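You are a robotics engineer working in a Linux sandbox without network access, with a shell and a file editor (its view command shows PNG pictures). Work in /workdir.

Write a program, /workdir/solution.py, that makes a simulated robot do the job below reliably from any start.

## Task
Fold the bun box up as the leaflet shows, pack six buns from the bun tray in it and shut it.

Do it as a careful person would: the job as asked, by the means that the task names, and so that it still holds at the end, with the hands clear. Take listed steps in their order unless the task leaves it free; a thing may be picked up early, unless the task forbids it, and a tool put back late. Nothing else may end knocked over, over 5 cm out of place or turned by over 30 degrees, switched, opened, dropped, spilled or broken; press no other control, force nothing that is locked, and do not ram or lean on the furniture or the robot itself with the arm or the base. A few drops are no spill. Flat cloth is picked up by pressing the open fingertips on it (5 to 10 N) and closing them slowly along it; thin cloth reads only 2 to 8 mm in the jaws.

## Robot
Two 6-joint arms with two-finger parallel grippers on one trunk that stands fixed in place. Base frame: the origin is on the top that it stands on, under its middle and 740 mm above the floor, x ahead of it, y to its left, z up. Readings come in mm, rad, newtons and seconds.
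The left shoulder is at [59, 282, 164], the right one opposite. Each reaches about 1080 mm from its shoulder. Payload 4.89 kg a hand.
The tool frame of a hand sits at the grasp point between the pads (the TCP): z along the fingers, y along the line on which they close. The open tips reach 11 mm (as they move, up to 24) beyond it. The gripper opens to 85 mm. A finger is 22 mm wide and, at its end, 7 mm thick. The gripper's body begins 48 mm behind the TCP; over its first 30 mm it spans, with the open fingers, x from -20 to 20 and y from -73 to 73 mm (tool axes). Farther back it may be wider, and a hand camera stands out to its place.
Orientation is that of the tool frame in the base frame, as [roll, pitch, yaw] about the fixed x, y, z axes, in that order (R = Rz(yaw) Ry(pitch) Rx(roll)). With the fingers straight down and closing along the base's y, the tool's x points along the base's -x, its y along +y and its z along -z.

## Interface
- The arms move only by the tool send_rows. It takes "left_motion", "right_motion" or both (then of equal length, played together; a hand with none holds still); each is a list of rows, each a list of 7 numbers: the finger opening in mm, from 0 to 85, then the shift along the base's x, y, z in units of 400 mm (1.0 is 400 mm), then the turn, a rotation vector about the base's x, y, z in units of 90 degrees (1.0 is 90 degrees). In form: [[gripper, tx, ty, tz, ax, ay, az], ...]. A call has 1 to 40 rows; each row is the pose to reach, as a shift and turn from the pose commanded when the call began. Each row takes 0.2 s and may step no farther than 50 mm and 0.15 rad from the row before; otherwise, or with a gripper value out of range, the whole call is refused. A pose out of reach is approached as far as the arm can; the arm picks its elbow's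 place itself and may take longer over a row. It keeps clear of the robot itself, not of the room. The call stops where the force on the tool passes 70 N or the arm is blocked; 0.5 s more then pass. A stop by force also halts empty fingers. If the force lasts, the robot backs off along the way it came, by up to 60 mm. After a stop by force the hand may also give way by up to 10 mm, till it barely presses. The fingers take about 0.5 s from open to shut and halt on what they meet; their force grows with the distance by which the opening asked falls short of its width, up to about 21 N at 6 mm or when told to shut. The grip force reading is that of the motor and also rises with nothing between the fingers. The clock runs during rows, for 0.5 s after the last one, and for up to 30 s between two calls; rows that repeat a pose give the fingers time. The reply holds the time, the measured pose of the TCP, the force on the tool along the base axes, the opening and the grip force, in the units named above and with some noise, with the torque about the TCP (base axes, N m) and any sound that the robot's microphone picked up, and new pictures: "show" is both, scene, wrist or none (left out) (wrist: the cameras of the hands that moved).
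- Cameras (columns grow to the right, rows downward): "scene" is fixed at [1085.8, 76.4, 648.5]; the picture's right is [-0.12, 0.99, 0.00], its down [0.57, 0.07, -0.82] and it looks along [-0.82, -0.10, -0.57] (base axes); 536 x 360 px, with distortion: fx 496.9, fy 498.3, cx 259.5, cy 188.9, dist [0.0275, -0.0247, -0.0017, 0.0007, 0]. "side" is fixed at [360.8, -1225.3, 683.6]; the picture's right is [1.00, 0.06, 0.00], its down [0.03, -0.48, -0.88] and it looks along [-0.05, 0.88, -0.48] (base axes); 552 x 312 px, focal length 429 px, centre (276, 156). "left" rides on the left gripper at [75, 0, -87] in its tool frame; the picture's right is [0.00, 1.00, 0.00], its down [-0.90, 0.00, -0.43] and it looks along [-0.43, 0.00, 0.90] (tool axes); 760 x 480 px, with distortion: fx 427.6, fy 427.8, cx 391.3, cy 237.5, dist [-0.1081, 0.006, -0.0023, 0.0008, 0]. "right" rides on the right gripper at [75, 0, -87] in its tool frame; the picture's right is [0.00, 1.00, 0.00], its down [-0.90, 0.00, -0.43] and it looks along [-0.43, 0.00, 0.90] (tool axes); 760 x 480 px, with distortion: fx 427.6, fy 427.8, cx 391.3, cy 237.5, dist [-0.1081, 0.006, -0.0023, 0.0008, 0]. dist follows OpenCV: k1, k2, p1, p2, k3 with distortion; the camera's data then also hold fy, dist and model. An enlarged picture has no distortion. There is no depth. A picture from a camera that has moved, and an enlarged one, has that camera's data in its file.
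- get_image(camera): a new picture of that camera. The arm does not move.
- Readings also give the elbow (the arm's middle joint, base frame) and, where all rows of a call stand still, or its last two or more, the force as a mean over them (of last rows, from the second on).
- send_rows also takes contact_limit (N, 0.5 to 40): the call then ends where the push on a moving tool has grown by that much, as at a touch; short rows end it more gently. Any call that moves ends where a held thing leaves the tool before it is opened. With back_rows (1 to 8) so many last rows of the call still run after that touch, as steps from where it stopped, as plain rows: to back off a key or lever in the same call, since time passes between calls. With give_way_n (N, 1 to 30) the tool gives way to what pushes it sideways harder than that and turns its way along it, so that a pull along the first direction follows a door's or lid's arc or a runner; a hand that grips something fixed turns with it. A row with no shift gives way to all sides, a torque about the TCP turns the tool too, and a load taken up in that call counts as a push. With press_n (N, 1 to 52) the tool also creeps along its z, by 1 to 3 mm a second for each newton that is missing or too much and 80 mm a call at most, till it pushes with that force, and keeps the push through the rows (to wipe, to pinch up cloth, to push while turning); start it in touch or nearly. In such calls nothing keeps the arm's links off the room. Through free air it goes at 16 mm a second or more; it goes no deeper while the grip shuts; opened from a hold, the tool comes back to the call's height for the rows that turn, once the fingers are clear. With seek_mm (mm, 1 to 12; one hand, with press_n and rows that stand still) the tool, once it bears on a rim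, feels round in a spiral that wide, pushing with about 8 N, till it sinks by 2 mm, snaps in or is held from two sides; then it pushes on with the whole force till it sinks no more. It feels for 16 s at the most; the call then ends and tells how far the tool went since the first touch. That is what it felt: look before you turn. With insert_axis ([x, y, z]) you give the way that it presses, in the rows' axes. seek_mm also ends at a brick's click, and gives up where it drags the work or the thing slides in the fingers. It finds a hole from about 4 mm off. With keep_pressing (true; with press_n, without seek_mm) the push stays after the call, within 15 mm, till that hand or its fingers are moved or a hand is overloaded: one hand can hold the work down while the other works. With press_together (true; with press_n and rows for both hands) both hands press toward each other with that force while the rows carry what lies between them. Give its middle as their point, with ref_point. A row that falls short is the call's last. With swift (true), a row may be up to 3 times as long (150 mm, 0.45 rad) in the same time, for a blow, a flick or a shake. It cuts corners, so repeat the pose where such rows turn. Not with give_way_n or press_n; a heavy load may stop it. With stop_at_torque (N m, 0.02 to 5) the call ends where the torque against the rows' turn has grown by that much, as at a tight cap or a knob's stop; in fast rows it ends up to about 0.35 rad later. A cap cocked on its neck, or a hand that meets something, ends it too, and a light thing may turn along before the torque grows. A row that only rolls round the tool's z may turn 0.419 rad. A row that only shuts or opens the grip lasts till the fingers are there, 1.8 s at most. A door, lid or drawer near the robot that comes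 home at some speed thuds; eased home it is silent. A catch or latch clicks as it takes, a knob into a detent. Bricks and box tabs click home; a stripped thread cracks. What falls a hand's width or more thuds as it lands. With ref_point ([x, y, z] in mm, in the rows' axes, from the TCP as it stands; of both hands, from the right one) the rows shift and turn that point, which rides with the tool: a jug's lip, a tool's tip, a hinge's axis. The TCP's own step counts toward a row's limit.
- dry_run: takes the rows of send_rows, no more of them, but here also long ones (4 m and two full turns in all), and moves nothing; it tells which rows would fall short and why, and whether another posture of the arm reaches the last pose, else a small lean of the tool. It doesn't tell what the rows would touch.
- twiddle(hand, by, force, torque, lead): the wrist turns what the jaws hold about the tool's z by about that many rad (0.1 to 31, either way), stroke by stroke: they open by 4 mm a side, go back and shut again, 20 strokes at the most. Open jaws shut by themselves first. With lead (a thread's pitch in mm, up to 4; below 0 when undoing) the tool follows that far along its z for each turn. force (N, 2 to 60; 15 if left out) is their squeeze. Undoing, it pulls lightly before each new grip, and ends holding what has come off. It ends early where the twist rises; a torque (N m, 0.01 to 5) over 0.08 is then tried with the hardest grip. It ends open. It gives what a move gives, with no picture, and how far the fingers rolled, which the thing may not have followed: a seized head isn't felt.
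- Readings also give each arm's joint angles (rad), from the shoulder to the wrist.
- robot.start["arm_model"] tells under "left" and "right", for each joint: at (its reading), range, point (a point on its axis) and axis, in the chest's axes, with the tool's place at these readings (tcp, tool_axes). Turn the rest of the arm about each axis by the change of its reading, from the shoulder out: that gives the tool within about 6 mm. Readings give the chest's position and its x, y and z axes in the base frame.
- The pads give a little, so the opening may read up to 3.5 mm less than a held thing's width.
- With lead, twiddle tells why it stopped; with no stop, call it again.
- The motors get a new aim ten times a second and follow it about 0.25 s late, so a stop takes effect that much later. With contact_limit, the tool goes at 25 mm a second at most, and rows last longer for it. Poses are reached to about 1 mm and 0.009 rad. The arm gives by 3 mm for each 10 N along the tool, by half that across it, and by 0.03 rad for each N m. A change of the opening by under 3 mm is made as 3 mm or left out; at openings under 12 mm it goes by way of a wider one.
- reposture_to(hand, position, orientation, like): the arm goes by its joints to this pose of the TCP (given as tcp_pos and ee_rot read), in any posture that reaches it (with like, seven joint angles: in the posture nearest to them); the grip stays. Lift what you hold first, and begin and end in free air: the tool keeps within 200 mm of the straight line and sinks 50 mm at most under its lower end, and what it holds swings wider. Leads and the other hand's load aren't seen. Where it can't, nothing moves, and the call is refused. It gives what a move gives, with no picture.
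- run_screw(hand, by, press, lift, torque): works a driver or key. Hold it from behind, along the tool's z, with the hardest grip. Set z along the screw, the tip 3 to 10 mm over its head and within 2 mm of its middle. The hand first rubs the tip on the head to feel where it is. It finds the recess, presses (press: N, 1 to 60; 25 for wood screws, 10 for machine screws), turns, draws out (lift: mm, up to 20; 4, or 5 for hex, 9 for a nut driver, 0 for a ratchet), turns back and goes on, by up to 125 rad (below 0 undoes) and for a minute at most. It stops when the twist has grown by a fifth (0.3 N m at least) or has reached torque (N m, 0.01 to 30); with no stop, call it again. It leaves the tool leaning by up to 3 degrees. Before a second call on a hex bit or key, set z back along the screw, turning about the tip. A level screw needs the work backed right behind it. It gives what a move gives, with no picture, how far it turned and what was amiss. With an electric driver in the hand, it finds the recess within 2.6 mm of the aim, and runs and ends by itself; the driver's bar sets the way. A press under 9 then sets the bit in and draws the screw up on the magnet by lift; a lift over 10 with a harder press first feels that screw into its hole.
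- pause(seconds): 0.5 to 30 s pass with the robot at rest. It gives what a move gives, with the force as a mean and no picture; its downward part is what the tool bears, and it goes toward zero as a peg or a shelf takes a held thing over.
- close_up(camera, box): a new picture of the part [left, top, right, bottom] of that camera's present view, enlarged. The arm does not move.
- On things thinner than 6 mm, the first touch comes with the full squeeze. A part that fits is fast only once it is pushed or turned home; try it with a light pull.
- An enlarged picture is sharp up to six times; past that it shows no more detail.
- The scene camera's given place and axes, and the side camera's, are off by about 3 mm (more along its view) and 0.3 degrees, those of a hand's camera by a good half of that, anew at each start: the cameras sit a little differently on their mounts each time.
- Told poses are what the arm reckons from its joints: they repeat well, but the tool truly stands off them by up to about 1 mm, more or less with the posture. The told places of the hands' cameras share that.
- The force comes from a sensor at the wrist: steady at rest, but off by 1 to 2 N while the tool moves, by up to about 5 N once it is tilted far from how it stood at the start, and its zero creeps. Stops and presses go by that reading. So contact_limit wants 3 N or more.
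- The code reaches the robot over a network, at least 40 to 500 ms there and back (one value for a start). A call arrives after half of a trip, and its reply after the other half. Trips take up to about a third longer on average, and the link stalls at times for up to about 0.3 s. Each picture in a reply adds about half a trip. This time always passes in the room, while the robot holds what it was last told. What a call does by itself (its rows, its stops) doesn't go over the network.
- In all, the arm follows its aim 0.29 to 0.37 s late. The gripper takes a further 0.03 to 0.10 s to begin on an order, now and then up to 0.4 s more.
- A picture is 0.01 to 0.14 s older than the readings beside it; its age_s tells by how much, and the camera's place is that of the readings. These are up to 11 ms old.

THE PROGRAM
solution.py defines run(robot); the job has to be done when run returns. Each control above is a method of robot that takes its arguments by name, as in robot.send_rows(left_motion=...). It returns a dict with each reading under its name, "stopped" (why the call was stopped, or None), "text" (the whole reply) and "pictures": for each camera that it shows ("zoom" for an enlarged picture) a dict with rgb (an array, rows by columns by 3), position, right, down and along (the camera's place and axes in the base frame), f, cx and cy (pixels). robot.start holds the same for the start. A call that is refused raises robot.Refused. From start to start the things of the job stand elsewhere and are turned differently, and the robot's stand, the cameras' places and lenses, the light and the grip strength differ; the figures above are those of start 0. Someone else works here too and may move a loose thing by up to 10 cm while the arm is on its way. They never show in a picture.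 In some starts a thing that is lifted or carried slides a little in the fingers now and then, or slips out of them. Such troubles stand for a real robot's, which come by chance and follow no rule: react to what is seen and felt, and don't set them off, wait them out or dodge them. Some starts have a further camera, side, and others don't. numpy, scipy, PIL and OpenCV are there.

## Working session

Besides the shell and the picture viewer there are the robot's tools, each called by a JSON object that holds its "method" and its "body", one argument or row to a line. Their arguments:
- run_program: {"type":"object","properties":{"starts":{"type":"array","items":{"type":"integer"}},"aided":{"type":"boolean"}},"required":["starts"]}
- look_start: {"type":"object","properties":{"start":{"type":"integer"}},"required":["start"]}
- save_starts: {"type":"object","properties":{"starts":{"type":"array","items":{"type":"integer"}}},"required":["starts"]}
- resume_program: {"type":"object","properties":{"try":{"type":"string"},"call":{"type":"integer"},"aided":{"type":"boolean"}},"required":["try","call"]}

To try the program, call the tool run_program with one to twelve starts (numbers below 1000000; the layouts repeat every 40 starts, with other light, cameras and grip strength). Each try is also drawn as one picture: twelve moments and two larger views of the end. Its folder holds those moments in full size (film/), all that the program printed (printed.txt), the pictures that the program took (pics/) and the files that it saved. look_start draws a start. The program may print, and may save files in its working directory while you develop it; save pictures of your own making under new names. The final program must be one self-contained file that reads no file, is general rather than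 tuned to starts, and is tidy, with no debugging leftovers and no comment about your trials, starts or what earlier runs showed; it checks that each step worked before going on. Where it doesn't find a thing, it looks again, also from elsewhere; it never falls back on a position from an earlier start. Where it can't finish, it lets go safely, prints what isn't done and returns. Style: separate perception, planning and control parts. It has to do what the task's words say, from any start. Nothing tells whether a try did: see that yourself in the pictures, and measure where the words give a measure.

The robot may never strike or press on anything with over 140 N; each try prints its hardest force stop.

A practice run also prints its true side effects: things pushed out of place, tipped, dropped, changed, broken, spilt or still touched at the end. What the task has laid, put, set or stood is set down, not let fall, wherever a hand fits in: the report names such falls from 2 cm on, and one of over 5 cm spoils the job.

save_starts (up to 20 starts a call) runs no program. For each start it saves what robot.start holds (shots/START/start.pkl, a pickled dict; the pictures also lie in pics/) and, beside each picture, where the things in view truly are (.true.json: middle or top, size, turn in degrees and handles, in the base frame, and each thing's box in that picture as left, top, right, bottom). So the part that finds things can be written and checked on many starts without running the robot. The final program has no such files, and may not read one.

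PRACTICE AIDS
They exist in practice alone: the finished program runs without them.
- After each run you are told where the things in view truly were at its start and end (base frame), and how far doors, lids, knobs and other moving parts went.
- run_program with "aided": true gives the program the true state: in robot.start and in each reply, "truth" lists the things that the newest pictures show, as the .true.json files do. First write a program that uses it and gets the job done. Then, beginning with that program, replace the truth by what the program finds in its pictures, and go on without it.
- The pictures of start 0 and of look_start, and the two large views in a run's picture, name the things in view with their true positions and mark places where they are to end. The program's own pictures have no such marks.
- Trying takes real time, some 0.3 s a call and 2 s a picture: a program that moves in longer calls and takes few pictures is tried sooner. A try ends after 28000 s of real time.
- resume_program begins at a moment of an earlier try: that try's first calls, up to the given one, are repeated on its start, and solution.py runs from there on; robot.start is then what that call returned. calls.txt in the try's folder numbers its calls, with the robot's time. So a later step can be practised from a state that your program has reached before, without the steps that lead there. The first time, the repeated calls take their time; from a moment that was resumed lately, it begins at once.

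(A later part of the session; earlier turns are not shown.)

```bash
cd /workdir; cut -c1-230 runs/045_start6/log.txt | head -150
```

```text
[3|2|5]    _run_code/survey l 6 [383.  382.8 264.6] F [-0.1, 2.0, 1.4] O [-0.1, 0.0, 0.0] g 85.1 0.0  
[4|4|6]    _run_code/survey r 4 [372.4 -10.8 282.7] F [-1.5, -1.6, -0.3] O [-0.2, 1.5, 1.5] g 85.1 0.0  
[7|6|10]    _run_code/survey l 4 [307.3 318.4 353.1] F [0.4, 2.3, 2.8] O [-1.2, -1.3, -0.3] g 85.1 0.1  
[8|8|12]    _run_code/survey r 5 [276.7 -37.  372.3] F [-3.7, -3.4, 0.3] O [0.6, 2.4, 2.8] g 85.1 0.1  
[11|8|26] look4 fit [339.  -98.7  91.5] share 0.85 sd 1.4 ERR [ 4.  -3.7  0.5] tilt 0 0.4s {}
[11|8|42] STATE {'call': 11, 'spot': [339.0, -98.7, 91.5], 'folds': {}, 'done': [], 'packed': 0, 'room': [[486.1, -0.3, 90.0], [-77.9, 17.0, 91.5], [250.0, 206.0, 108.0], [[176.5, 137.5, 0.0], [233.5, 251.5, 0.0], [347.5, 191.5, 0
[11|8|43] PLAN left wall right cost 3 lean 0 (array([60. , 30. , 26.5]), 12) [] 0s
[12|25|58]    hover_over/travel r 27 [-168.7    0.6  175.4] F [-0.2, 0.1, 0.0] O [0.5, 2.4, 2.8] g 0.0 27.4  
[13|30|64]    hover_over/travel l 22 [ 59.5  30.5 125.1] F [0.8, 1.2, 0.3] O [-0.1, 0.0, -0.2] g 0.0 27.2  
[16|30|67] look5 fit [337.5 -93.8  91.6] share 0.73 sd 2.5 ERR [2.5 1.2 0.6] tilt 0 0.1s {}
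[17|33|69]    lower/lower l 6 [60.6 29.4 33.8] F [0.4, 0.7, 0.5] O [0.0, 0.2, -0.1] g 0.0 27.9  
[18|35|72]    hold/press l 5 [60.5 29.5 27.9] F [-4.3, 3.8, 24.5] O [-0.1, 0.3, -0.2] g 0.0 23.8  
[19|37|77]    lower/lower r 8 [-168.4    0.3   28.7] F [-0.4, 0.5, -0.6] O [-4.1, 3.6, 24.3] g 0.0 26.9  
[20|38|80]    swing/feel_edge r 3 [-168.    -0.7   24.2] F [-0.1, 0.5, -0.2] O [-4.1, 3.4, 24.2] g 0.0 27.2 stopped in row 3 (right hand): TOUCH 
[21|39|81]    feel_edge/feel_in r 1 [-168.6    0.3   24.3] F [0.0, 0.7, -0.4] O [-4.2, 3.5, 24.1] g 0.0 27.1  
[22|41|84]    feel_edge/feel_in r 8 [-162.6    0.1   24.3] F [0.4, -1.1, -0.1] O [-4.1, 3.2, 24.1] g 0.0 23.8 stopped in row 6 (right hand): TOUCH 
[23|47|94]    fold/swing r 28 [-67.4  -0.6  50.8] F [-3.5, 1.8, 19.6] O [-3.3, 3.6, 24.0] g 0.0 24.0  
[25|60|114]    fold/swing r 8 [-103.     0.5   85. ] F [-0.5, -0.2, -0.5] O [-2.8, 3.4, 24.1] g 0.0 27.5  
[26|62|117]    leave/lift r 5 [-102.8    0.4  175.1] F [0.2, 0.4, -0.9] O [-2.8, 3.8, 24.3] g 0.0 27.6  
[27|64|119]    leave/lift l 5 [ 60.6  29.3 116.4] F [0.0, 0.7, 0.4] O [0.3, 0.4, -0.9] g 0.0 27.1  
[30|64|122] look6 fit [339.1 -94.3  91.4] share 0.69 sd 2.5 ERR [3.1 0.7 0.4] tilt 0 0.1s {'l side': 93.3, 'l fe': -36.6, 'l be': -36.6}
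[30|64|122] rather 0.89
[30|64|122] STATE {'call': 30, 'spot': [339.1, -94.3, 91.4], 'folds': {'left wall': 91, 'left front ear': -33, 'left back ear': -33}, 'done': ['left wall'], 'packed': 0, 'room': [[486.1, -0.3, 90.0], [-77.9, 17.0, 91.5], [250.0, 2
[30|64|122] PLAN right wall left cost 3 lean 0 (array([-55. , -25. ,  26.5]), 12) [] 0s
[31|67|125]    hover_over/travel l 7 [168.6   0.4 175.3] F [-0.1, 0.1, 0.2] O [0.4, 0.4, -1.0] g 0.0 27.6  
[32|68|127]    hover_over/travel r 6 [-54.9 -25.2 125.1] F [0.1, 0.2, -0.7] O [0.0, 0.2, -0.4] g 0.0 27.4  
[35|68|131] look7 fit [336.4 -94.6  91.5] share 0.83 sd 1.8 ERR [0.4 0.4 0.5] tilt 0 0.1s {'l side': 93.3, 'l fe': -36.6, 'l be': -36.6}
[36|71|133]    lower/lower r 6 [-55.3 -25.1  33.6] F [0.3, 0.4, -0.1] O [-0.2, 0.0, -0.2] g 0.0 27.1  
[37|73|135]    hold/press r 5 [-55.1 -25.4  26.5] F [-4.6, -2.4, 23.0] O [-0.3, 0.0, -0.2] g 0.0 23.9  
[38|75|139]    lower/lower l 8 [168.2  -0.1  28.9] F [0.2, 0.2, 0.5] O [-5.1, -2.3, 25.8] g 0.0 27.7  
[39|76|141]    swing/feel_edge l 3 [168.4  -0.4  24. ] F [0.1, -0.1, 0.2] O [-4.7, -2.2, 25.7] g 0.0 27.4 stopped in row 3 (left hand): TOUCH 
[40|77|143]    feel_edge/feel_in l 1 [168.8   0.8  24.1] F [0.3, 0.2, 0.1] O [-4.7, -2.6, 25.6] g 0.0 27.4  
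[41|79|146]    feel_edge/feel_in l 8 [160.3   0.6  24. ] F [0.5, 1.2, 0.4] O [-4.5, -2.2, 25.7] g 0.0 24.2 stopped in row 7 (left hand): TOUCH 
[42|86|157]    fold/swing l 28 [65.3 -0.7 49.9] F [-2.8, 2.8, 17.1] O [-3.6, -2.6, 25.3] g 0.0 24.6  
[44|98|176]    fold/swing l 8 [100.8  -0.4  85.1] F [0.0, 0.4, -0.2] O [-3.1, -1.8, 25.3] g 0.0 27.7  
[45|100|179]    leave/lift l 5 [100.8  -0.1 174.9] F [-0.2, -0.3, -0.3] O [-2.6, -1.6, 25.1] g 0.0 27.5  
[46|102|182]    leave/lift r 5 [-55.6 -24.7 116.2] F [0.3, 0.7, -0.5] O [0.1, -0.3, -0.1] g 0.0 27.6  
[49|102|185] look8 fit [337.3 -94.1  91.7] share 0.81 sd 1.9 ERR [0.3 0.9 0.7] tilt 0 0.3s {'l side': 93.3, 'l fe': -36.6, 'r side': 93.4, 'l be': -36.6, 'r be': -36.8, 'r fe': -36.8}
[49|102|185] rather 0.94
[49|102|185] STATE {'call': 49, 'spot': [337.3, -94.1, 91.7], 'folds': {'left wall': 91, 'left front ear': -33, 'left back ear': -33, 'right wall': 91, 'right front ear': -33, 'right back ear': -33}, 'done': ['left wall', 'right w
[49|102|187] PLAN left front ear left cost 3 lean 6 (array([-46.5, 103.5,  26.5]), 12) [] 0s
[50|110|195]    hover_over/travel r 27 [-46.1 102.7 125. ] F [0.2, 0.6, -0.6] O [-0.4, 0.0, 0.0] g 0.0 27.5  
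[51|113|198]    hover_over/travel l 9 [-140.5  -73.8  174.2] F [0.0, 0.2, -0.6] O [0.4, 0.6, -0.7] g 0.0 27.6  
[54|113|201] look9 fit [337.5 -95.   91.3] share 0.85 sd 1.9 ERR [0.5 0.  0.3] tilt 0 0.1s {'l be': -36.6, 'l fe': -36.6, 'l side': 93.3, 'r be': -36.8, 'r side': 93.4}
[55|115|204]    lower/lower r 6 [-46.9 104.   33.5] F [0.1, 0.4, -0.6] O [0.0, 0.2, -0.6] g 0.0 27.1  
[56|117|206]    hold/press r 5 [-46.6 103.9  28.3] F [-4.6, -5.4, 24.7] O [-0.1, 0.2, -0.6] g 0.0 23.8  
[57|119|209]    lower/lower l 8 [-140.6  -74.7   33.4] F [0.1, -0.1, 0.0] O [-4.3, -5.2, 24.4] g 0.0 27.8  
[58|126|221]    fold/turn_ear l 30 [-64.3 -49.5  33.1] F [0.8, 1.1, 0.3] O [-4.1, -4.9, 24.5] g 0.0 27.7  
[60|139|236]    fold/turn_ear l 10 [-69.2 -98.5  33.4] F [-0.9, 0.1, 0.3] O [-3.6, -4.1, 24.1] g 0.0 27.2  
[61|141|239]    leave/lift l 6 [-69.4 -98.5 175.2] F [-0.1, 0.2, 0.7] O [-3.7, -4.3, 24.2] g 0.0 27.2  
[62|143|241]    leave/lift r 5 [-46.8 104.1 116.8] F [-0.7, 0.3, -1.0] O [-0.3, 0.1, 0.6] g 0.0 27.4  
[65|143|244] look10 fit [338.1 -96.1  91.4] share 0.78 sd 1.9 ERR [ 1.1 -1.1  0.4] tilt 0 0.2s {'l be': -36.5, 'l side': 87.7, 'l fe': 86.0, 'r be': -36.8}
[65|143|244] rather 0.95
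[65|143|244] STATE {'call': 65, 'spot': [338.1, -96.1, 91.4], 'folds': {'left wall': 91, 'left front ear': 86, 'left back ear': -33, 'right wall': 91, 'right front ear': -33, 'right back ear': -33}, 'done': ['left wall', 'right wa
[65|143|246] PLAN right front ear left cost 3 lean 6 (array([-45. , 100. ,  26.5]), 12) [] 0s
[66|148|251]    hover_over/travel l 14 [140.5 -74.2 174.8] F [0.3, -0.4, -0.4] O [-0.4, 0.3, -0.8] g 0.0 27.7  
[67|154|256]    hover_over/travel r 22 [-44.5  99.9 124.9] F [-0.6, 0.3, -1.0] O [0.3, -0.3, 0.0] g 0.0 27.2  
[70|154|259] look11 fit [338.2 -95.1  91.5] share 0.84 sd 1.8 ERR [ 1.2 -0.1  0.5] tilt 0 0.3s {'l be': -36.5, 'l side': 87.7, 'r fe': -36.8, 'r side': 93.4, 'r be': -36.8}
[71|156|261]    lower/lower r 6 [-45.6 100.   34.3] F [-0.8, 0.3, -0.1] O [0.3, -0.3, -0.4] g 0.0 27.1  
[72|158|263]    hold/press r 5 [-45.6  99.7  28.4] F [-5.0, -5.1, 23.2] O [0.1, -0.5, -0.1] g 0.0 24.1  
[73|160|266]    lower/lower l 8 [140.6 -74.3  32.8] F [0.3, 0.2, 0.3] O [-5.2, -5.5, 25.9] g 0.0 27.2  
[74|167|275]    fold/turn_ear l 30 [ 63.8 -50.   33.6] F [0.6, -0.4, 1.0] O [-5.3, -5.5, 25.9] g 0.0 27.3  
[76|180|293]    fold/turn_ear l 10 [ 69.3 -98.8  33.6] F [-0.7, -0.1, 0.9] O [-4.4, -4.3, 25.9] g 0.0 27.1  
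[77|182|296]    leave/lift l 6 [ 69.2 -98.4 175.7] F [-0.3, 0.4, 0.6] O [-4.6, -4.9, 25.8] g 0.0 27.8  
[78|184|299]    leave/lift r 5 [-45.4  99.8 116.7] F [-0.7, -0.5, -0.7] O [-0.2, 0.2, 0.5] g 0.0 27.0  
[81|184|302] look12 fit [339.  -92.7  91.3] share 0.86 sd 1.8 ERR [2.  1.3 0.3] tilt 0 0.1s {'l be': -36.5, 'l side': 87.7, 'r fe': 84.9, 'r side': 88.9, 'r be': -36.8}
[81|184|302] rather 0.97
[81|184|302] STATE {'call': 81, 'spot': [339.0, -92.7, 91.3], 'folds': {'left wall': 91, 'left front ear': 86, 'left back ear': -33, 'right wall': 91, 'right front ear': 86, 'right back ear': -33}, 'done': ['left wall', 'right wal
[81|184|303] PLAN right back ear left cost 3 lean 6 (array([-50. , -45. ,  26.5]), 12) [] 0s
[82|188|308]    hover_over/travel l 12 [139.9  73.9 174.1] F [-0.3, 0.0, 0.5] O [-0.8, -0.7, -0.8] g 0.0 27.3  
[83|192|312]    hover_over/travel r 16 [-50.  -45.  125.4] F [-0.9, -0.2, 0.2] O [-0.1, 0.4, 0.7] g 0.0 27.3  
[86|192|315] look13 fit [335.1 -94.7  91.6] share 0.89 sd 1.9 ERR [-1.9 -0.7  0.6] tilt 0 0.2s {'l fe': 86.0, 'l side': 87.7, 'r be': -36.8, 'r fe': 84.9, 'r side': 88.9}
[87|195|317]    lower/lower r 6 [-50.3 -44.9  34.2] F [-0.6, -0.8, 0.2] O [0.1, 0.5, 0.4] g 0.0 27.2  
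[88|196|319]    hold/press r 5 [-50.1 -44.8  28.4] F [-6.4, -2.5, 22.2] O [-0.1, 0.3, 0.5] g 0.0 24.1  
[89|199|323]    lower/lower l 8 [140.9  73.5  33.7] F [0.2, 0.2, 0.6] O [-6.8, -2.3, 25.5] g 0.0 27.6  
[90|206|334]    fold/turn_ear l 30 [63.3 50.  33.1] F [-1.3, -0.4, 0.9] O [-6.2, -2.1, 24.8] g 0.0 27.2  
[92|219|351]    fold/turn_ear l 10 [68.6 99.5 32.5] F [0.5, 0.5, -0.3] O [-4.8, -1.6, 24.2] g 0.0 27.2  
[93|221|353]    leave/lift l 6 [ 69.1  99.8 175.1] F [-0.1, 0.2, -0.6] O [-4.6, -1.7, 24.3] g 0.0 27.0  
[94|223|355]    leave/lift r 5 [-49.8 -43.9 117. ] F [-0.6, -0.2, -0.6] O [0.1, 0.2, -0.5] g 0.0 27.1  
[97|223|359] look14 fit [336.3 -95.1  91.8] share 0.89 sd 1.9 ERR [-0.7 -1.1 -0.2] tilt 0 0.2s {'l fe': 86.0, 'l side': 87.7, 'r be': 84.2, 'r fe': 84.8, 'l be': -36.5}
[97|223|359] rather 0.97
[97|223|359] STATE {'call': 97, 'spot': [336.3, -95.1, 91.8], 'folds': {'left wall': 91, 'left front ear': 86, 'left back ear': -33, 'right wall': 91, 'right front ear': 86, 'right back ear': 86}, 'done': ['left wall', 'right wall
[97|223|363] PLAN left back ear right cost 120 lean 6 (array([-50. , -45. ,  26.5]), 12) [('left', 'Pinch', 0, array([386.3, -70.1, 101.8]))] 4s
[98|230|369]    carry/travel r 10 [-202.2 -201.2  330. ] F [-0.4, 0.8, -1.2] O [0.2, 0.0, -0.5] g 0.0 27.0  
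[99|232|371]    carry/travel l 8 [-99.2  -0.1 124.2] F [-1.0, 0.3, 0.1] O [-0.3, 0.5, -1.1] g 35.9 0.0  
[102|232|373] look15 fit [339.4 -97.7  91.8] share 0.86 sd 2.2 ERR [ 2.4 -3.7 -0.2] tilt 0 0.1s {'l side': 87.7, 'l fe': 86.0, 'l be': -36.5, 'r fe': 84.8, 'r be': 84.2}
[103|234|376]    lower/lower l 5 [-98.5  -0.7  60. ] F [0.1, 0.4, 0.4] O [-0.4, 0.6, -0.8] g 35.9 0.0  
[104|236|379]    pinch/grip l 3 [-98.2  -0.7  60.4] F [-0.2, 0.7, 0.2] O [-0.3, 0.8, -0.8] g 2.9 28.7  
[105|238|382]    get_ready/carry l 6 [-71.8 -64.7  59.8] F [-0.5, -0.3, 0.3] O [-0.3, 0.8, -0.9] g 2.9 28.8  
[106|239|384]    let_go/grip l 3 [-71.8 -64.7  59.7] F [-0.3, -0.2, 0.4] O [-0.3, 0.6, -1.0] g 35.9 0.0  
[107|241|386]    leave/lift l 4 [-72.  -64.6 125.5] F [0.0, 0.3, -0.1] O [-0.2, 0.7, -0.8] g 35.9 0.1  
[110|241|389] look16 fit [383.7 -73.5 102.1] share 0.90 sd 2.0 ERR [ 0.7 -1.5  0.1] tilt 0 0.1s {'l side': 90.1, 'l fe': 86.0, 'l be': -36.5, 'r fe': 84.8, 'r be': 84.2}
[111|247|394]    hover_over/travel l 23 [-58.2 -38.4 124.2] F [-1.0, 0.0, 0.6] O [-0.4, 0.6, -0.9] g 0.0 27.3  
[112|249|396]    hover_over/travel l 7 [-49.5 -45.7 124.4] F [-0.8, -0.2, 0.5] O [-0.3, 0.5, -0.6] g 0.0 27.0  
[113|254|404]    hover_over/travel r 23 [-140.5   74.   175.3] F [0.0, -0.3, 0.2] O [-1.0, 0.0, 0.4] g 0.0 27.4  
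[116|254|407] look17 fit [383.3 -69.4 102.2] share 0.95 sd 1.8 ERR [0.3 2.6 0.2] tilt 0 0.2s {'l fe': 86.0, 'l side': 90.1, 'l be': -36.5, 'r fe': 84.8, 'r side': 89.2}
[117|257|410]    lower/lower l 6 [-50.  -44.9  33.9] F [-0.7, 0.5, 1.1] O [-0.1, -0.3, 0.0] g 0.0 27.2  
[118|258|413]    hold/press l 5 [-50.4 -45.1  27.9] F [-7.6, 6.2, 24.8] O [0.0, -0.1, -0.1] g 0.0 24.2  
[119|261|418]    lower/lower r 8 [-140.4   74.2   32.8] F [-0.6, -0.6, 0.1] O [-7.4, 5.7, 24.6] g 0.0 26.8  
[120|268|431]    fold/turn_ear r 30 [-63.6  50.   33.5] F [-0.8, 0.5, 0.4] O [-4.5, 4.8, 24.2] g 0.0 27.3  
[122|281|450]    fold/turn_ear r 10 [-68.6  99.   33.2] F [-0.3, 0.9, -0.8] O [-3.2, 4.0, 23.8] g 0.0 27.4  
[123|283|454]    leave/lift r 6 [-68.9  99.7 174.7] F [0.4, 0.5, -1.0] O [-2.8, 3.9, 23.6] g 0.0 27.0  
[124|284|456]    leave/lift l 5 [-50.2 -44.7 114.3] F [-0.5, 0.4, 0.5] O [0.2, 0.4, -1.0] g 0.0 26.8  
[127|284|459] look18 fit [385.1 -70.6 102.2] share 0.92 sd 1.7 ERR [2.1 1.4 0.2] tilt 0 0.1s {'l fe': 85.9, 'l side': 90.5, 'r fe': 84.7, 'l be': 84.6, 'r side': 89.2}
[127|284|459] rather 0.95
[127|284|459] STATE {'call': 127, 'spot': [385.1, -70.6, 102.2], 'folds': {'left wall': 91, 'left front ear': 86, 'left back ear': 86, 'right wall': 91, 'right front ear': 86, 'right back ear': 86}, 'done': ['left wall', 'right wa
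[127|284|459] PLAN front left cost 10 lean 0 (array([-6.9, 41.9, 24.9]), 24) [] 0s
[128|290|466]    hover_over/travel l 21 [ -19.6 -126.1  147. ] F [-0.5, 0.0, 0.5] O [0.0, 0.3, -1.1] g 0.0 27.0  
[129|295|472]    hover_over/travel l 20 [  14.9 -193.8  174.9] F [-0.4, 0.3, 0.3] O [0.3, 0.3, -0.8] g 0.0 27.6  
[130|297|474]    hover_over/travel r 8 [ -7.4  41.5 125. ] F [0.4, 0.2, -0.4] O [-0.4, 0.4, 0.1] g 0.0 27.7  
[133|297|478] look19 fit [386.6 -71.6 102.6] share 0.85 sd 1.9 ERR [3.6 0.4 0.6] tilt 0 0.1s {'l be': 84.6, 'r be': 84.2, 'l side': 90.5, 'r side': 89.2, 'l fe': 85.9, 'r fe': 84.7}
[134|300|480]    lower/lower r 6 [-6.4 41.6 34.9] F [0.5, 0.8, -0.4] O [-0.3, 0.1, 0.4] g 0.0 27.5  
[135|302|483]    hold/press r 5 [-6.4 41.7 29. ] F [-3.3, -1.2, 23.1] O [-0.4, 0.2, 0.0] g 0.0 24.1  
[136|304|486]    lower/lower l 8 [  15.2 -195.2   29.8] F [0.2, 0.4, 0.6] O [-3.8, -1.0, 25.4] g 0.0 27.1  
[137|305|488]    lock_front/feel_edge l 3 [  15.3 -194.1   21.3] F [0.2, 0.6, 0.5] O [-3.4, -0.9, 25.5] g 0.0 27.3  
[138|306|490]    feel_edge/feel_in l 1 [  15.  -194.2   23.4] F [0.0, 0.0, 0.6] O [-3.3, -1.1, 25.4] g 0.0 27.8  
[139|308|493]    feel_edge/feel_in l 8 [  14.8 -183.3   24.7] F [2.1, 0.6, 0.6] O [-3.4, -0.9, 25.2] g 0.0 27.8 stopped in row 8 (left hand): TOUCH 
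[140|312|498]    fold/lock_front l 14 [  15.  -150.2   97. ] F [0.3, 0.3, -0.2] O [-3.3, -1.0, 25.2] g 0.0 27.1  
[141|317|504]    fold/lock_front l 22 [ 15.  -28.1  85.7] F [-0.2, 0.1, 0.9] O [-3.1, -0.9, 25.2] g 0.0 27.3  
[142|319|507]    fold/lock_front l 6 [ 15.3 -51.2  82.8] F [-0.3, 0.0, 0.1] O [-2.7, -0.8, 25.3] g 46.0 0.1  
[143|324|513]    fold/lock_front l 24 [ 15.3 -60.5  26.7] F [-0.3, -0.3, 0.9] O [-2.6, -0.5, 25.1] g 26.0 0.1  
[144|326|515]    fold/lock_front l 4 [ 14.9 -62.6  27.8] F [-0.1, -0.3, 0.0] O [-2.8, -0.7, 25.0] g 0.0 27.0  
[145|327|517]    fold/lock_front l 4 [ 15.4 -67.4  28.2] F [0.0, 0.3, 0.3] O [-2.5, -0.6, 25.2] g 0.0 26.8  
[146|329|519]    lock_front/grip l 3 [ 15.4 -67.4  27.7] F [-0.1, 0.1, 0.3] O [-2.4, -0.2, 25.1] g 24.9 0.0  
[147|330|521]    lock_front/lift l 4 [ 15.4 -67.4  94.6] F [-0.2, -0.1, 0.1] O [-2.6, -0.6, 25.1] g 24.9 0.1  
[148|332|523]    lower/lower l 4 [ 15.4 -67.1  82.4] F [0.1, 0.1, 0.8] O [-2.4, -0.6, 25.0] g 0.0 27.2  
[149|334|526]    lock_front/press l 5 [ 14.9 -67.3  52.4] F [0.0, 0.1, 0.3] O [-2.4, -0.3, 25.1] g 0.0 27.4  
[150|335|528]    lock_front/press l 5 [ 14.7 -67.6  26.6] F [-2.6, 2.3, 10.8] O [-2.1, -0.5, 25.0] g 0.0 23.8  
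[151|337|531]    lock_front/press l 5 [ 14.7 -67.7  26.5] F [-5.0, 4.1, 19.8] O [-2.1, -0.6, 24.9] g 0.0 23.8  
[151|337|531] Trying again: the front wall did not lock.
[152|339|534]    let_go/lift l 5 [ 14.6 -67.5 122.3] F [-0.1, 0.3, 0.2] O [-1.8, -0.5, 25.0] g 0.0 27.6  
[153|340|536]    let_go/lift r 5 [ -6.7  42.2 121.5] F [0.6, 0.6, -0.6] O [-0.3, 0.3, 0.2] g 0.0 27.0  
[156|340|539] look20 fit [387.  -71.7 102.5] share 0.84 sd 1.9 ERR [3.  0.3 0.5] tilt 0 0.2s {'r fe': 84.7, 'l be': 84.6, 'r be': 84.1, 'l fe': 85.9, 'wall top': -0.7, 'l side': 90.5}
[156|340|539] STATE {'call': 156, 'spot': [387.0, -71.7, 102.5], 'folds': {'left wall': 91, 'left front ear': 86, 'left back ear': 86, 'right wall': 91, 'right front ear': 86, 'right back ear': 86}, 'done': ['left wall', 'right wa
[156|340|540] PLAN front left cost 17 lean 0 (array([-6.9, 31.9, 24.9]), 24) [] 0s
[157|344|542]    hover_over/travel l 6 [  15.6 -194.5  175. ] F [-0.4, -0.1, -0.2] O [0.7, 0.6, -0.7] g 0.0 27.3  
[158|345|544]    hover_over/travel r 3 [ -6.7  31.4 124.2] F [0.2, 1.1, -0.5] O [-0.6, -0.3, 0.2] g 0.0 27.3  
[161|345|547] look21 fit [387.  -71.1 102.4] share 0.86 sd 1.9 ERR [3.  0.9 0.4] tilt 0 0.2s {'l be': 84.6, 'r be': 84.1, 'l side': 90.5, 'r side': 89.2, 'l fe': 85.9, 'r fe': 84.7}
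[162|347|549]    lower/lower r 6 [-7.  32.  34.4] F [0.4, 0.5, -0.3] O [-0.7, -0.3, 0.1] g 0.0 27.4  
[163|349|552]    hold/press r 5 [-6.9 31.6 29.1] F [-3.2, -0.2, 25.1] O [-0.5, -0.2, 0.3] g 0.0 23.8  
[164|351|557]    lower/lower l 8 [  14.6 -194.5   29. ] F [-0.4, -0.3, 0.6] O [-2.9, -0.1, 25.0] g 0.0 27.8  
[165|353|559]    lock_front/feel_edge l 3 [  15.6 -194.4   21.9] F [0.0, 0.3, 0.4] O [-2.6, 0.0, 25.1] g 0.0 27.1  
[166|354|561]    feel_edge/feel_in l 1 [  15.8 -194.1   24.3] F [0.0, 0.1, 0.2] O [-2.6, -0.1, 25.3] g 0.0 27.4  
[167|356|565]    feel_edge/feel_in l 8 [  14.9 -178.5   24.7] F [0.4, 0.1, -0.1] O [-2.5, 0.0, 25.1] g 0.0 27.1  
[167|356|565] Trying again: the card is not where it was seen.
[168|358|568]    let_go/lift l 5 [  15.  -178.3  129.9] F [0.0, 0.3, 0.3] O [-2.3, -0.1, 25.0] g 0.0 26.7  
[169|359|571]    let_go/lift r 5 [ -7.   32.5 120.8] F [0.7, 1.0, -0.8] O [-0.1, 0.7, 0.2] g 0.0 27.1  
[172|359|574] look22 fit [386.7 -70.9 102.3] share 0.88 sd 1.9 ERR [2.7 1.1 0.3] tilt 0 0.1s {'l be': 84.6, 'r be': 84.1, 'inner wall': -1.1, 'l side': 90.5, 'wall top': -1.4, 'r side': 89.2, 'l fe': 85.9}
[172|359|574] STATE {'call': 172, 'spot': [386.7, -70.9, 102.3], 'folds': {'left wall': 91, 'left front ear': 86, 'left back ear': 86, 'right wall': 91, 'right front ear': 86, 'right back ear': 86}, 'done': ['left wall', 'right wa
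[172|359|574] PLAN front left cost 16 lean 0 (array([-6.9, 31.9, 24.9]), 24) [] 0s
```

```bash
cd /workdir && for s in 6 2 8 22; do echo == $s; grep -h -E "Trying|Not done|Trace|Error|PLAN" runs/045_start$s/log.txt | cut -c1-170; done; cat tmp/mock_all.txt
```

```text
== 6
[11|8|43] PLAN left wall right cost 3 lean 0 (array([60. , 30. , 26.5]), 12) [] 0s
[30|64|122] PLAN right wall left cost 3 lean 0 (array([-55. , -25. ,  26.5]), 12) [] 0s
[49|102|187] PLAN left front ear left cost 3 lean 6 (array([-46.5, 103.5,  26.5]), 12) [] 0s
[65|143|246] PLAN right front ear left cost 3 lean 6 (array([-45. , 100. ,  26.5]), 12) [] 0s
[81|184|303] PLAN right back ear left cost 3 lean 6 (array([-50. , -45. ,  26.5]), 12) [] 0s
[97|223|363] PLAN left back ear right cost 120 lean 6 (array([-50. , -45. ,  26.5]), 12) [('left', 'Pinch', 0, array([386.3, -70.1, 101.8]))] 4s
[127|284|459] PLAN front left cost 10 lean 0 (array([-6.9, 41.9, 24.9]), 24) [] 0s
[151|337|531] Trying again: the front wall did not lock.
[156|340|540] PLAN front left cost 17 lean 0 (array([-6.9, 31.9, 24.9]), 24) [] 0s
[167|356|565] Trying again: the card is not where it was seen.
[172|359|574] PLAN front left cost 16 lean 0 (array([-6.9, 31.9, 24.9]), 24) [] 0s
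[183|374|595] Trying again: the card is not where it was seen.
[188|378|603] PLAN front left cost 16 lean 0 (array([-6.9, 41.9, 24.9]), 24) [] 0s
[199|393|624] Trying again: the card is not where it was seen.
[204|396|632] PLAN front left cost 14 lean 0 (array([-6.9, 41.9, 24.9]), 24) [] 0s
[215|411|655] Trying again: the card is not where it was seen.
[220|414|664] PLAN front left cost 15 lean 0 (array([ 0. , 44.8, 24.9]), 24) [] 0s
[231|432|688] Trying again: the card is not where it was seen.
[236|435|696] PLAN front left cost 16 lean 0 (array([ 0. , 44.8, 24.9]), 24) [] 0s
[247|450|717] Trying again: the card is not where it was seen.
[252|453|724] PLAN front left cost 17 lean 0 (array([-6.9, 41.9, 24.9]), 24) [] 0s
[263|470|746] Trying again: the card is not where it was seen.
[268|474|753] PLAN front left cost 17 lean 0 (array([-6.9, 41.9, 24.9]), 24) [] 0s
[279|489|772] Trying again: the card is not where it was seen.
[284|492|780] PLAN front left cost 18 lean 0 (array([ 0. , 44.8, 24.9]), 24) [] 0s
[295|509|801] Trying again: the card is not where it was seen.
[300|512|808] PLAN front left cost 18 lean 0 (array([ 0. , 44.8, 24.9]), 24) [] 0s
[311|527|828] Trying again: the card is not where it was seen.
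[316|531|835] PLAN front left cost 18 lean 0 (array([ 0. , 44.8, 24.9]), 24) [] 0s
[327|546|854] Trying again: the card is not where it was seen.
[332|549|861] PLAN front left cost 19 lean 0 (array([-6.9, 41.9, 24.9]), 24) [] 0s
[343|566|886] Trying again: the card is not where it was seen.
[343|566|886] Not done: the card is not where it was seen. Done: ['left wall', 'right wall', 'left front ear', 'right front ear', 'right back ear', 'left back ear']; buns
== 2
[11|10|46] PLAN left wall right cost 3 lean 0 (array([35. ,  0. , 26.5]), 12) [] 1s
[30|72|140] Trying again: the left wall has not stayed.
[34|77|147] PLAN left wall right cost 3 lean 0 (array([58.5, -3.5, 26.5]), 12) [] 0s
[53|124|222] Trying again: the left wall has not stayed.
[57|129|229] PLAN left wall right cost 3 lean 0 (array([ 35. , -30. ,  26.5]), 12) [] 0s
[76|174|297] PLAN right wall left cost 3 lean 0 (array([-60. ,   0. ,  26.5]), 12) [] 0s
[95|220|363] Trying again: the right wall has not stayed.
[99|224|371] PLAN right wall left cost 3 lean 0 (array([-55. ,   5. ,  26.5]), 12) [] 0s
[118|268|445] Trying again: the right wall has not stayed.
[122|273|453] PLAN right wall left cost 3 lean 0 (array([-33.5, -26.5,  26.5]), 12) [] 0s
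[141|318|523] PLAN left front ear left cost 3 lean 6 (array([ 50. , 105. ,  26.5]), 12) [] 0s
[157|361|594] PLAN right front ear left cost 3 lean 6 (array([ 50. , 105. ,  26.5]), 12) [] 0s
[174|409|667] PLAN right back ear left cost 3 lean 6 (array([-50. , -45. ,  26.5]), 12) [] 0s
[190|455|733] PLAN left back ear right cost 76 lean 6 (array([ 50. , -45. ,  26.5]), 12) [] 0s
[207|505|799] PLAN front left cost 9 lean 0 (array([ 0. , 44.8, 24.9]), 24) [] 0s
[219|534|831] Trying again: the card is not where it was seen.
[224|538|841] PLAN front left cost 9 lean 0 (array([ 0. , 44.8, 24.9]), 24) [] 0s
[235|558|864] Trying again: the card is not where it was seen.
[240|562|874] PLAN front left cost 9 lean 0 (array([ 0. , 44.8, 24.9]), 24) [] 0s
[251|582|902] Trying again: the card is not where it was seen.
[256|586|913] PLAN front left cost 9 lean 0 (array([ 0. , 44.8, 24.9]), 24) [] 0s
[267|606|940] Trying again: the card is not where it was seen.
[272|610|950] PLAN front left cost 9 lean 0 (array([ 0. , 44.8, 24.9]), 24) [] 0s
[283|630|975] Trying again: the card is not where it was seen.
[288|634|984] PLAN front left cost 9 lean 0 (array([ 0. , 44.8, 24.9]), 24) [] 0s
[299|654|1007] Trying again: the card is not where it was seen.
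[304|658|1016] PLAN front left cost 9 lean 0 (array([ 0. , 44.8, 24.9]), 24) [] 0s
[315|678|1039] Trying again: the card is not where it was seen.
[320|682|1049] PLAN front left cost 9 lean 0 (array([ 0. , 44.8, 24.9]), 24) [] 0s
[331|702|1073] Trying again: the card is not where it was seen.
[336|706|1083] PLAN front left cost 9 lean 0 (array([ 0. , 44.8, 24.9]), 24) [] 0s
[347|726|1110] Trying again: the card is not where it was seen.
[347|726|1110] Not done: the card is not where it was seen. Done: ['left wall', 'right wall', 'left front ear', 'right front ear', 'right back ear', 'left back ear']; bun
== 8
[11|9|44] PLAN left wall right cost 3 lean 0 (array([35. , 30. , 26.5]), 12) [] 1s
[32|78|139] PLAN right wall left cost 3 lean 0 (array([-33.5, -33.5,  26.5]), 12) [] 0s
[52|129|212] Trying again: the box does not look as it should.
[56|132|219] PLAN right wall left cost 3 lean 0 (array([-33.5,  -3.5,  26.5]), 12) [] 0s
[76|179|283] PLAN left front ear right cost 3 lean 6 (array([ 50. , 105. ,  26.5]), 12) [] 0s
[93|225|354] PLAN right front ear left cost 3 lean 6 (array([46.5, 96.5, 26.5]), 12) [] 0s
[109|267|416] PLAN right back ear left cost 3 lean 6 (array([-55. ,  30. ,  26.5]), 12) [] 0s
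[125|311|485] PLAN left back ear left cost 64 lean 6 (array([ 60. , 110. ,  22.4]), 36) [] 0s
[135|341|524] Trying again: the left hand out of reach.
[140|345|534] PLAN left back ear left cost 66 lean 6 (array([ 60. , 110. ,  22.4]), 36) [] 0s
[150|368|566] Trying again: the left hand out of reach.
[155|372|577] PLAN left back ear left cost 67 lean 6 (array([ 60. , 110. ,  22.4]), 36) [] 0s
[165|394|604] Trying again: the left hand out of reach.
[170|398|612] PLAN left back ear left cost 65 lean 6 (array([ 60. , 110. ,  22.4]), 36) [] 0s
[179|415|635] Trying again: the left hand out of reach.
[184|419|645] PLAN left back ear left cost 66 lean 6 (array([ 60. , 110. ,  22.4]), 36) [] 0s
[193|436|668] Trying again: the left hand out of reach.
[198|440|677] PLAN left back ear left cost 65 lean 6 (array([ 60. , 110. ,  22.4]), 36) [] 0s
[208|463|706] Trying again: the left hand out of reach.
[213|467|715] PLAN left back ear left cost 66 lean 6 (array([ 60. , 110. ,  22.4]), 36) [] 0s
[222|487|738] Trying again: the left hand out of reach.
[227|491|747] PLAN left back ear left cost 62 lean 6 (array([ 60. , 110. ,  22.4]), 36) [] 0s
[236|511|769] Trying again: the left hand out of reach.
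[241|515|777] PLAN left back ear left cost 66 lean 6 (array([ 60. , 110. ,  22.4]), 36) [] 0s
[250|534|799] Trying again: the left hand out of reach.
[255|538|807] PLAN left back ear left cost 63 lean 6 (array([ 60. , 110. ,  22.4]), 36) [] 0s
[264|558|829] Trying again: the left hand out of reach.
[269|562|837] PLAN left back ear left cost 65 lean 6 (array([ 60. , 110. ,  22.4]), 36) [] 0s
[278|582|862] Trying again: the left hand out of reach.
[283|586|871] PLAN left back ear left cost 63 lean 6 (array([ 60. , 110. ,  22.4]), 36) [] 0s
[292|606|899] Trying again: the left hand out of reach.
[292|606|899] Not done: the left hand out of reach. Done: ['left wall', 'right wall', 'left front ear', 'right front ear', 'right back ear']; buns packed: 0.
== 22
[11|11|44] PLAN left wall right cost 12 lean 0 (array([33.5, -3.5, 26.5]), 12) [] 1s
[30|70|133] PLAN right wall left cost 86 lean 18 (array([-55. , -25. ,  26.5]), 12) [] 0s
[49|115|203] PLAN left front ear left cost 3 lean 6 (array([ 53.5, 103.5,  26.5]), 12) [] 0s
[65|160|264] PLAN left back ear right cost 3 lean 6 (array([ -0. , -45. ,  26.5]), 12) [] 0s
[82|208|336] PLAN right back ear right cost 60 lean 6 (array([ -0. , -49.8,  24.9]), 24) [] 0s
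[91|230|361] Trying again: the right hand out of reach.
[95|232|369] PLAN right front ear right cost 65 lean 6 (array([  6.9, 106.9,  24.9]), 24) [] 0s
[112|283|444] PLAN right back ear right cost 74 lean 6 (array([ -0. , -49.8,  24.9]), 24) [] 0s
[121|305|472] Trying again: the left hand out of reach.
[125|307|479] PLAN right back ear right cost 72 lean 6 (array([ -0. , -49.8,  24.9]), 24) [] 0s
[134|325|503] Trying again: the right hand out of reach.
[138|326|509] PLAN right back ear right cost 72 lean 6 (array([ -0. , -49.8,  24.9]), 24) [] 0s
[147|344|528] Trying again: the right hand out of reach.
[151|346|534] PLAN right back ear right cost 72 lean 6 (array([ -0. , -49.8,  24.9]), 24) [] 0s
[160|364|557] Trying again: the right hand out of reach.
[164|365|564] PLAN right back ear right cost 71 lean 6 (array([ -0. , -49.8,  24.9]), 24) [] 0s
[172|380|583] Trying again: the right hand out of reach.
[176|382|590] PLAN right back ear right cost 72 lean 6 (array([ -0. , -49.8,  24.9]), 24) [] 0s
[183|395|605] Trying again: the left hand out of reach.
[187|397|611] PLAN right back ear right cost 71 lean 6 (array([ -0. , -49.8,  24.9]), 24) [] 0s
[196|414|632] Trying again: the right hand out of reach.
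[200|416|640] PLAN right back ear right cost 71 lean 6 (array([ -0. , -49.8,  24.9]), 24) [] 0s
[208|428|656] Trying again: the right hand out of reach.
[212|430|663] PLAN right back ear right cost 70 lean 6 (array([ -0. , -49.8,  24.9]), 24) [] 0s
[220|445|678] Trying again: the right hand out of reach.
[224|447|685] PLAN right back ear right cost 66 lean 6 (array([ -0. , -49.8,  24.9]), 24) [] 0s
[232|461|704] Trying again: the right hand out of reach.
[236|463|711] PLAN right back ear right cost 69 lean 6 (array([ -0. , -49.8,  24.9]), 24) [] 0s
[244|476|725] Trying again: the right hand out of reach.
[248|477|731] PLAN right back ear right cost 70 lean 6 (array([ -0. , -49.8,  24.9]), 24) [] 0s
[256|490|746] Trying again: the right hand out of reach.
[256|490|746] Not done: the right hand out of reach. Done: ['left wall', 'right wall', 'left front ear', 'left back ear', 'right front ear']; buns packed: 0.
9 rw-l >l(59,-106,36) lw-r rfe-l >l(159,-106,41) rbe-l >l(159,-131,81) lfe-l >r(-16,-181,36) lbe-r >r(134,-131,46) fr-l >l(184,-206,36) rwi-l >l(184,-231,36) lwi-r >l(234,-256,76) fl-r >l(334,-181,71) ba-r >l(309,-156,66) bu-l bu-l bu-l bu-l bu-l bu-l >l(259,-156,51) li-r | 250 calls 762s sim, 40s cpu []
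10 rw-l >r(68,-151,23) lw-r rfe-l >r(68,-176,23) lbe-r >r(143,-151,43) rbe-l >r(293,-201,93) lfe-r fr-r fl-r rwi-l >r(243,-276,23) lwi-r ba-l >r(243,-251,23) bu-l bu-l bu-l bu-l bu-l >r(318,-176,58) bu-r >r(268,-176,53) li-r | 239 calls 815s sim, 88s cpu []
13 >l(214,-229,61) rw-l >l(186,-154,26) lw-r rfe-l >l(186,-154,41) rbe-l >l(311,-204,91) lfe-r >l(211,-204,-164) lbe-l fr-l >l(136,-104,-149) lwi-r fl-r >r(111,-129,-109) rwi-r >l(161,-154,-109) ba-l bu-l bu-l bu-l bu-l bu-l bu-l li-r | 237 calls 791s sim, 37s cpu []
14 rw-l >r(103,-185,8) lw-r rbe-l >l(78,-210,8) lbe-r >r(103,-185,18) rfe-l >r(278,-235,98) lfe-r fr-r >r(253,-235,73) fl-r rwi-l >r(278,-235,33) lwi-r >l(278,-260,28) ba-l >r(253,-235,28) bu-l bu-l bu-l bu-l bu-l bu-l >r(228,-185,33) li-r | 244 calls 826s sim, 46s cpu []
15 >l(192,-269,72) rw-l >l(67,-169,17) lw-r rfe-l >l(42,-194,17) lbe-r >l(92,-219,7) rbe-l >l(-108,-194,-33) lfe-r >r(-108,-194,-53) fr-r fl-l >r(-58,-219,-83) lwi-l >r(-58,-219,-63) rwi-r >r(142,-194,-93) ba-l bu-l bu-l bu-l bu-l bu-l bu-l li-r | 255 calls 824s sim, 37s cpu ['hover_over/travel:l:-3,13']
17 rw-l >l(304,-125,93) lw-r lfe-l rfe-l rbe-l >l(354,-75,103) lbe-r >l(329,-75,103) fr-l fl-r rwi-l lwi-r ba-r bu-l bu-l bu-l bu-r bu-r bu-r >l(304,-50,98) li-l | 205 calls 664s sim, 19s cpu ['lower/lower:r:100,-7']
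18 lw-r rw-l lfe-l rfe-l >l(257,-147,108) rbe-r >l(307,-122,123) lbe-l fr-l rwi-r lwi-r >l(307,-122,98) fl-r >l(382,-122,88) ba-r bu-l bu-l bu-l bu-l bu-l bu-l li-l | 208 calls 685s sim, 37s cpu ['pack/lower:l:272,-4', '<lambda>/grip:l:272,-4']
20 >l(85,-238,41) rw-l >l(36,-263,11) lw-r >l(11,-238,1) lbe-r >rt(-189,-313,101) rbe-r >r(-39,-213,-159) rfe-r >r(-14,-213,131) lfe-l >r(61,-188,86) fr-l fl-r >l(61,-188,101) rwi-r >l(61,-213,96) lwi-r >l(-14,-213,86) ba-r >r(-214,-213,116) bu-r bu-r bu-r bu-r bu-r bu-r [Trying again: no room for the lid.] FAIL no room for the lid | 234 calls 759s sim, 62s cpu []
21 rw-l lw-r rfe-l rbe-l >l(317,-130,44) lbe-l >l(367,-130,64) lfe-r fr-l rwi-l lwi-l fl-r ba-l bu-l bu-l bu-l bu-l bu-l bu-l >l(317,-105,54) li-r | 203 calls 671s sim, 22s cpu ['hover_over/travel:l:-4,34']
25 [Trying again: no room for the left wall.] FAIL no room for the left wall | 0 calls 0s sim, 2s cpu []
26 >l(110,-184,54) rw-l >l(85,-184,9) lw-r rbe-l >l(60,-209,9) lbe-r >l(110,-184,14) rfe-l >l(-90,-184,-41) lfe-r >r(-115,-184,-56) fr-r fl-l >r(-15,-209,-71) lwi-l rwi-r >r(185,-209,-106) ba-r bu-l bu-l bu-l bu-l bu-l bu-l li-l [Trying again: no way behind the box.] FAIL no way behind the box | 221 calls 713s sim, 42s cpu []
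27 rw-l >l(234,-59,39) lw-r rfe-l rbe-l >l(284,-59,49) lbe-r lfe-r fr-l rwi-l >l(334,-109,54) lwi-r >l(334,-109,99) fl-r >l(384,-59,99) ba-r >l(309,-59,94) bu-r bu-r bu-r bu-r bu-r bu-r >l(284,-59,69) li-r | 227 calls 722s sim, 52s cpu ['hover_over/travel:l:-3,22']
28 lw-r rw-l rfe-l >r(66,-203,12) lbe-r >l(66,-228,-3) rbe-l >l(-84,-178,-33) lfe-r >r(-109,-203,-48) fr-r fl-l >r(-34,-203,-48) rwi-r >r(-34,-228,-73) lwi-l >r(191,-203,-83) ba-r bu-l bu-l bu-l bu-l bu-l bu-l >r(266,-153,-88) li-r | 245 calls 832s sim, 47s cpu []
29 lw-r rw-l lfe-l rfe-l >l(322,-126,124) rbe-l lbe-l fr-l rwi-r lwi-r >l(372,-51,109) fl-r ba-r bu-l bu-l bu-l bu-l bu-l bu-r li-l | 198 calls 667s sim, 23s cpu []
30 rw-l >l(181,-134,33) lw-r rfe-r rbe-l >l(306,-134,53) lbe-l lfe-l fr-r lwi-r rwi-l >l(381,-134,53) fl-r ba-r bu-l bu-l bu-l bu-l bu-l bu-l >l(331,-109,48) li-r | 204 calls 668s sim, 26s cpu []
32 rw-l >r(58,-133,27) lw-r rfe-l >r(8,-183,22) lbe-r >r(108,-133,27) rbe-l >l(233,-158,87) lfe-l fr-r >l(258,-183,87) fl-r >l(283,-183,102) rwi-r >l(158,-258,67) lwi-r >r(33,-208,72) ba-r >r(-192,-208,67) bu-r bu-r bu-r bu-r bu-r bu-r [Trying again: no room for the lid.] FAIL no room for the lid | 228 calls 757s sim, 87s cpu []
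33 rw-l lw-r rfe-l rbe-l >r(56,-188,21) lbe-r >l(-94,-188,-34) lfe-r >r(-94,-188,-54) fr-r fl-l rwi-r >r(-19,-213,-69) lwi-l >r(131,-188,-94) ba-l >r(156,-188,-94) bu-l bu-l bu-l bu-l bu-l bu-l li-r | 233 calls 813s sim, 41s cpu []
35 rw-l lw-r lfe-l rfe-l >l(256,-143,109) rbe-r >l(306,-118,124) lbe-l fr-l rwi-r lwi-r >l(306,-118,99) fl-r >l(356,-118,84) ba-r bu-l bu-l bu-l bu-l bu-l bu-r >l(306,-93,89) li-l | 218 calls 715s sim, 33s cpu []
36 rw-l lw-r lfe-l rfe-l rbe-r >l(312,-34,102) lbe-r fr-l lwi-r >l(362,-34,102) rwi-l >l(362,-59,107) fl-r ba-r >l(337,-59,102) bu-l bu-l bu-l bu-l bu-r bu-r >l(312,-84,92) li-l | 211 calls 675s sim, 19s cpu ['pack/lower:l:260,-4', '<lambda>/grip:l:260,-4']
37 >l(88,139,-93) >r(88,214,-93) rw-r >l(63,139,-28) lw-l rbe-r >l(138,139,-28) rfe-r >l(238,164,-8) lfe-l >l(338,414,-63) lbe-l >l(363,414,-33) fr-r >l(313,414,-53) fl-l lwi-l >l(313,389,-38) rwi-l ba-l >l(413,439,-43) bu-l bu-l bu-l bu-l bu-l bu-l >l(338,514,-148) li-l | 272 calls 917s sim, 35s cpu ['pack/travel:l:5,-4', 'pack/lower:l:40,-4', '<lambda>/grip:l:55,-4', 'pack/lift:l:42,-4']
39 rw-l >l(182,-133,35) lw-r rfe-r rbe-l >l(307,-108,75) lfe-r lbe-l fr-l rwi-l >l(307,-133,95) fl-r >l(332,-108,125) lwi-r >l(357,-108,90) ba-r >l(282,-108,85) bu-r bu-r bu-r bu-r bu-r bu-r >l(257,-108,55) li-r | 228 calls 722s sim, 28s cpu []
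```

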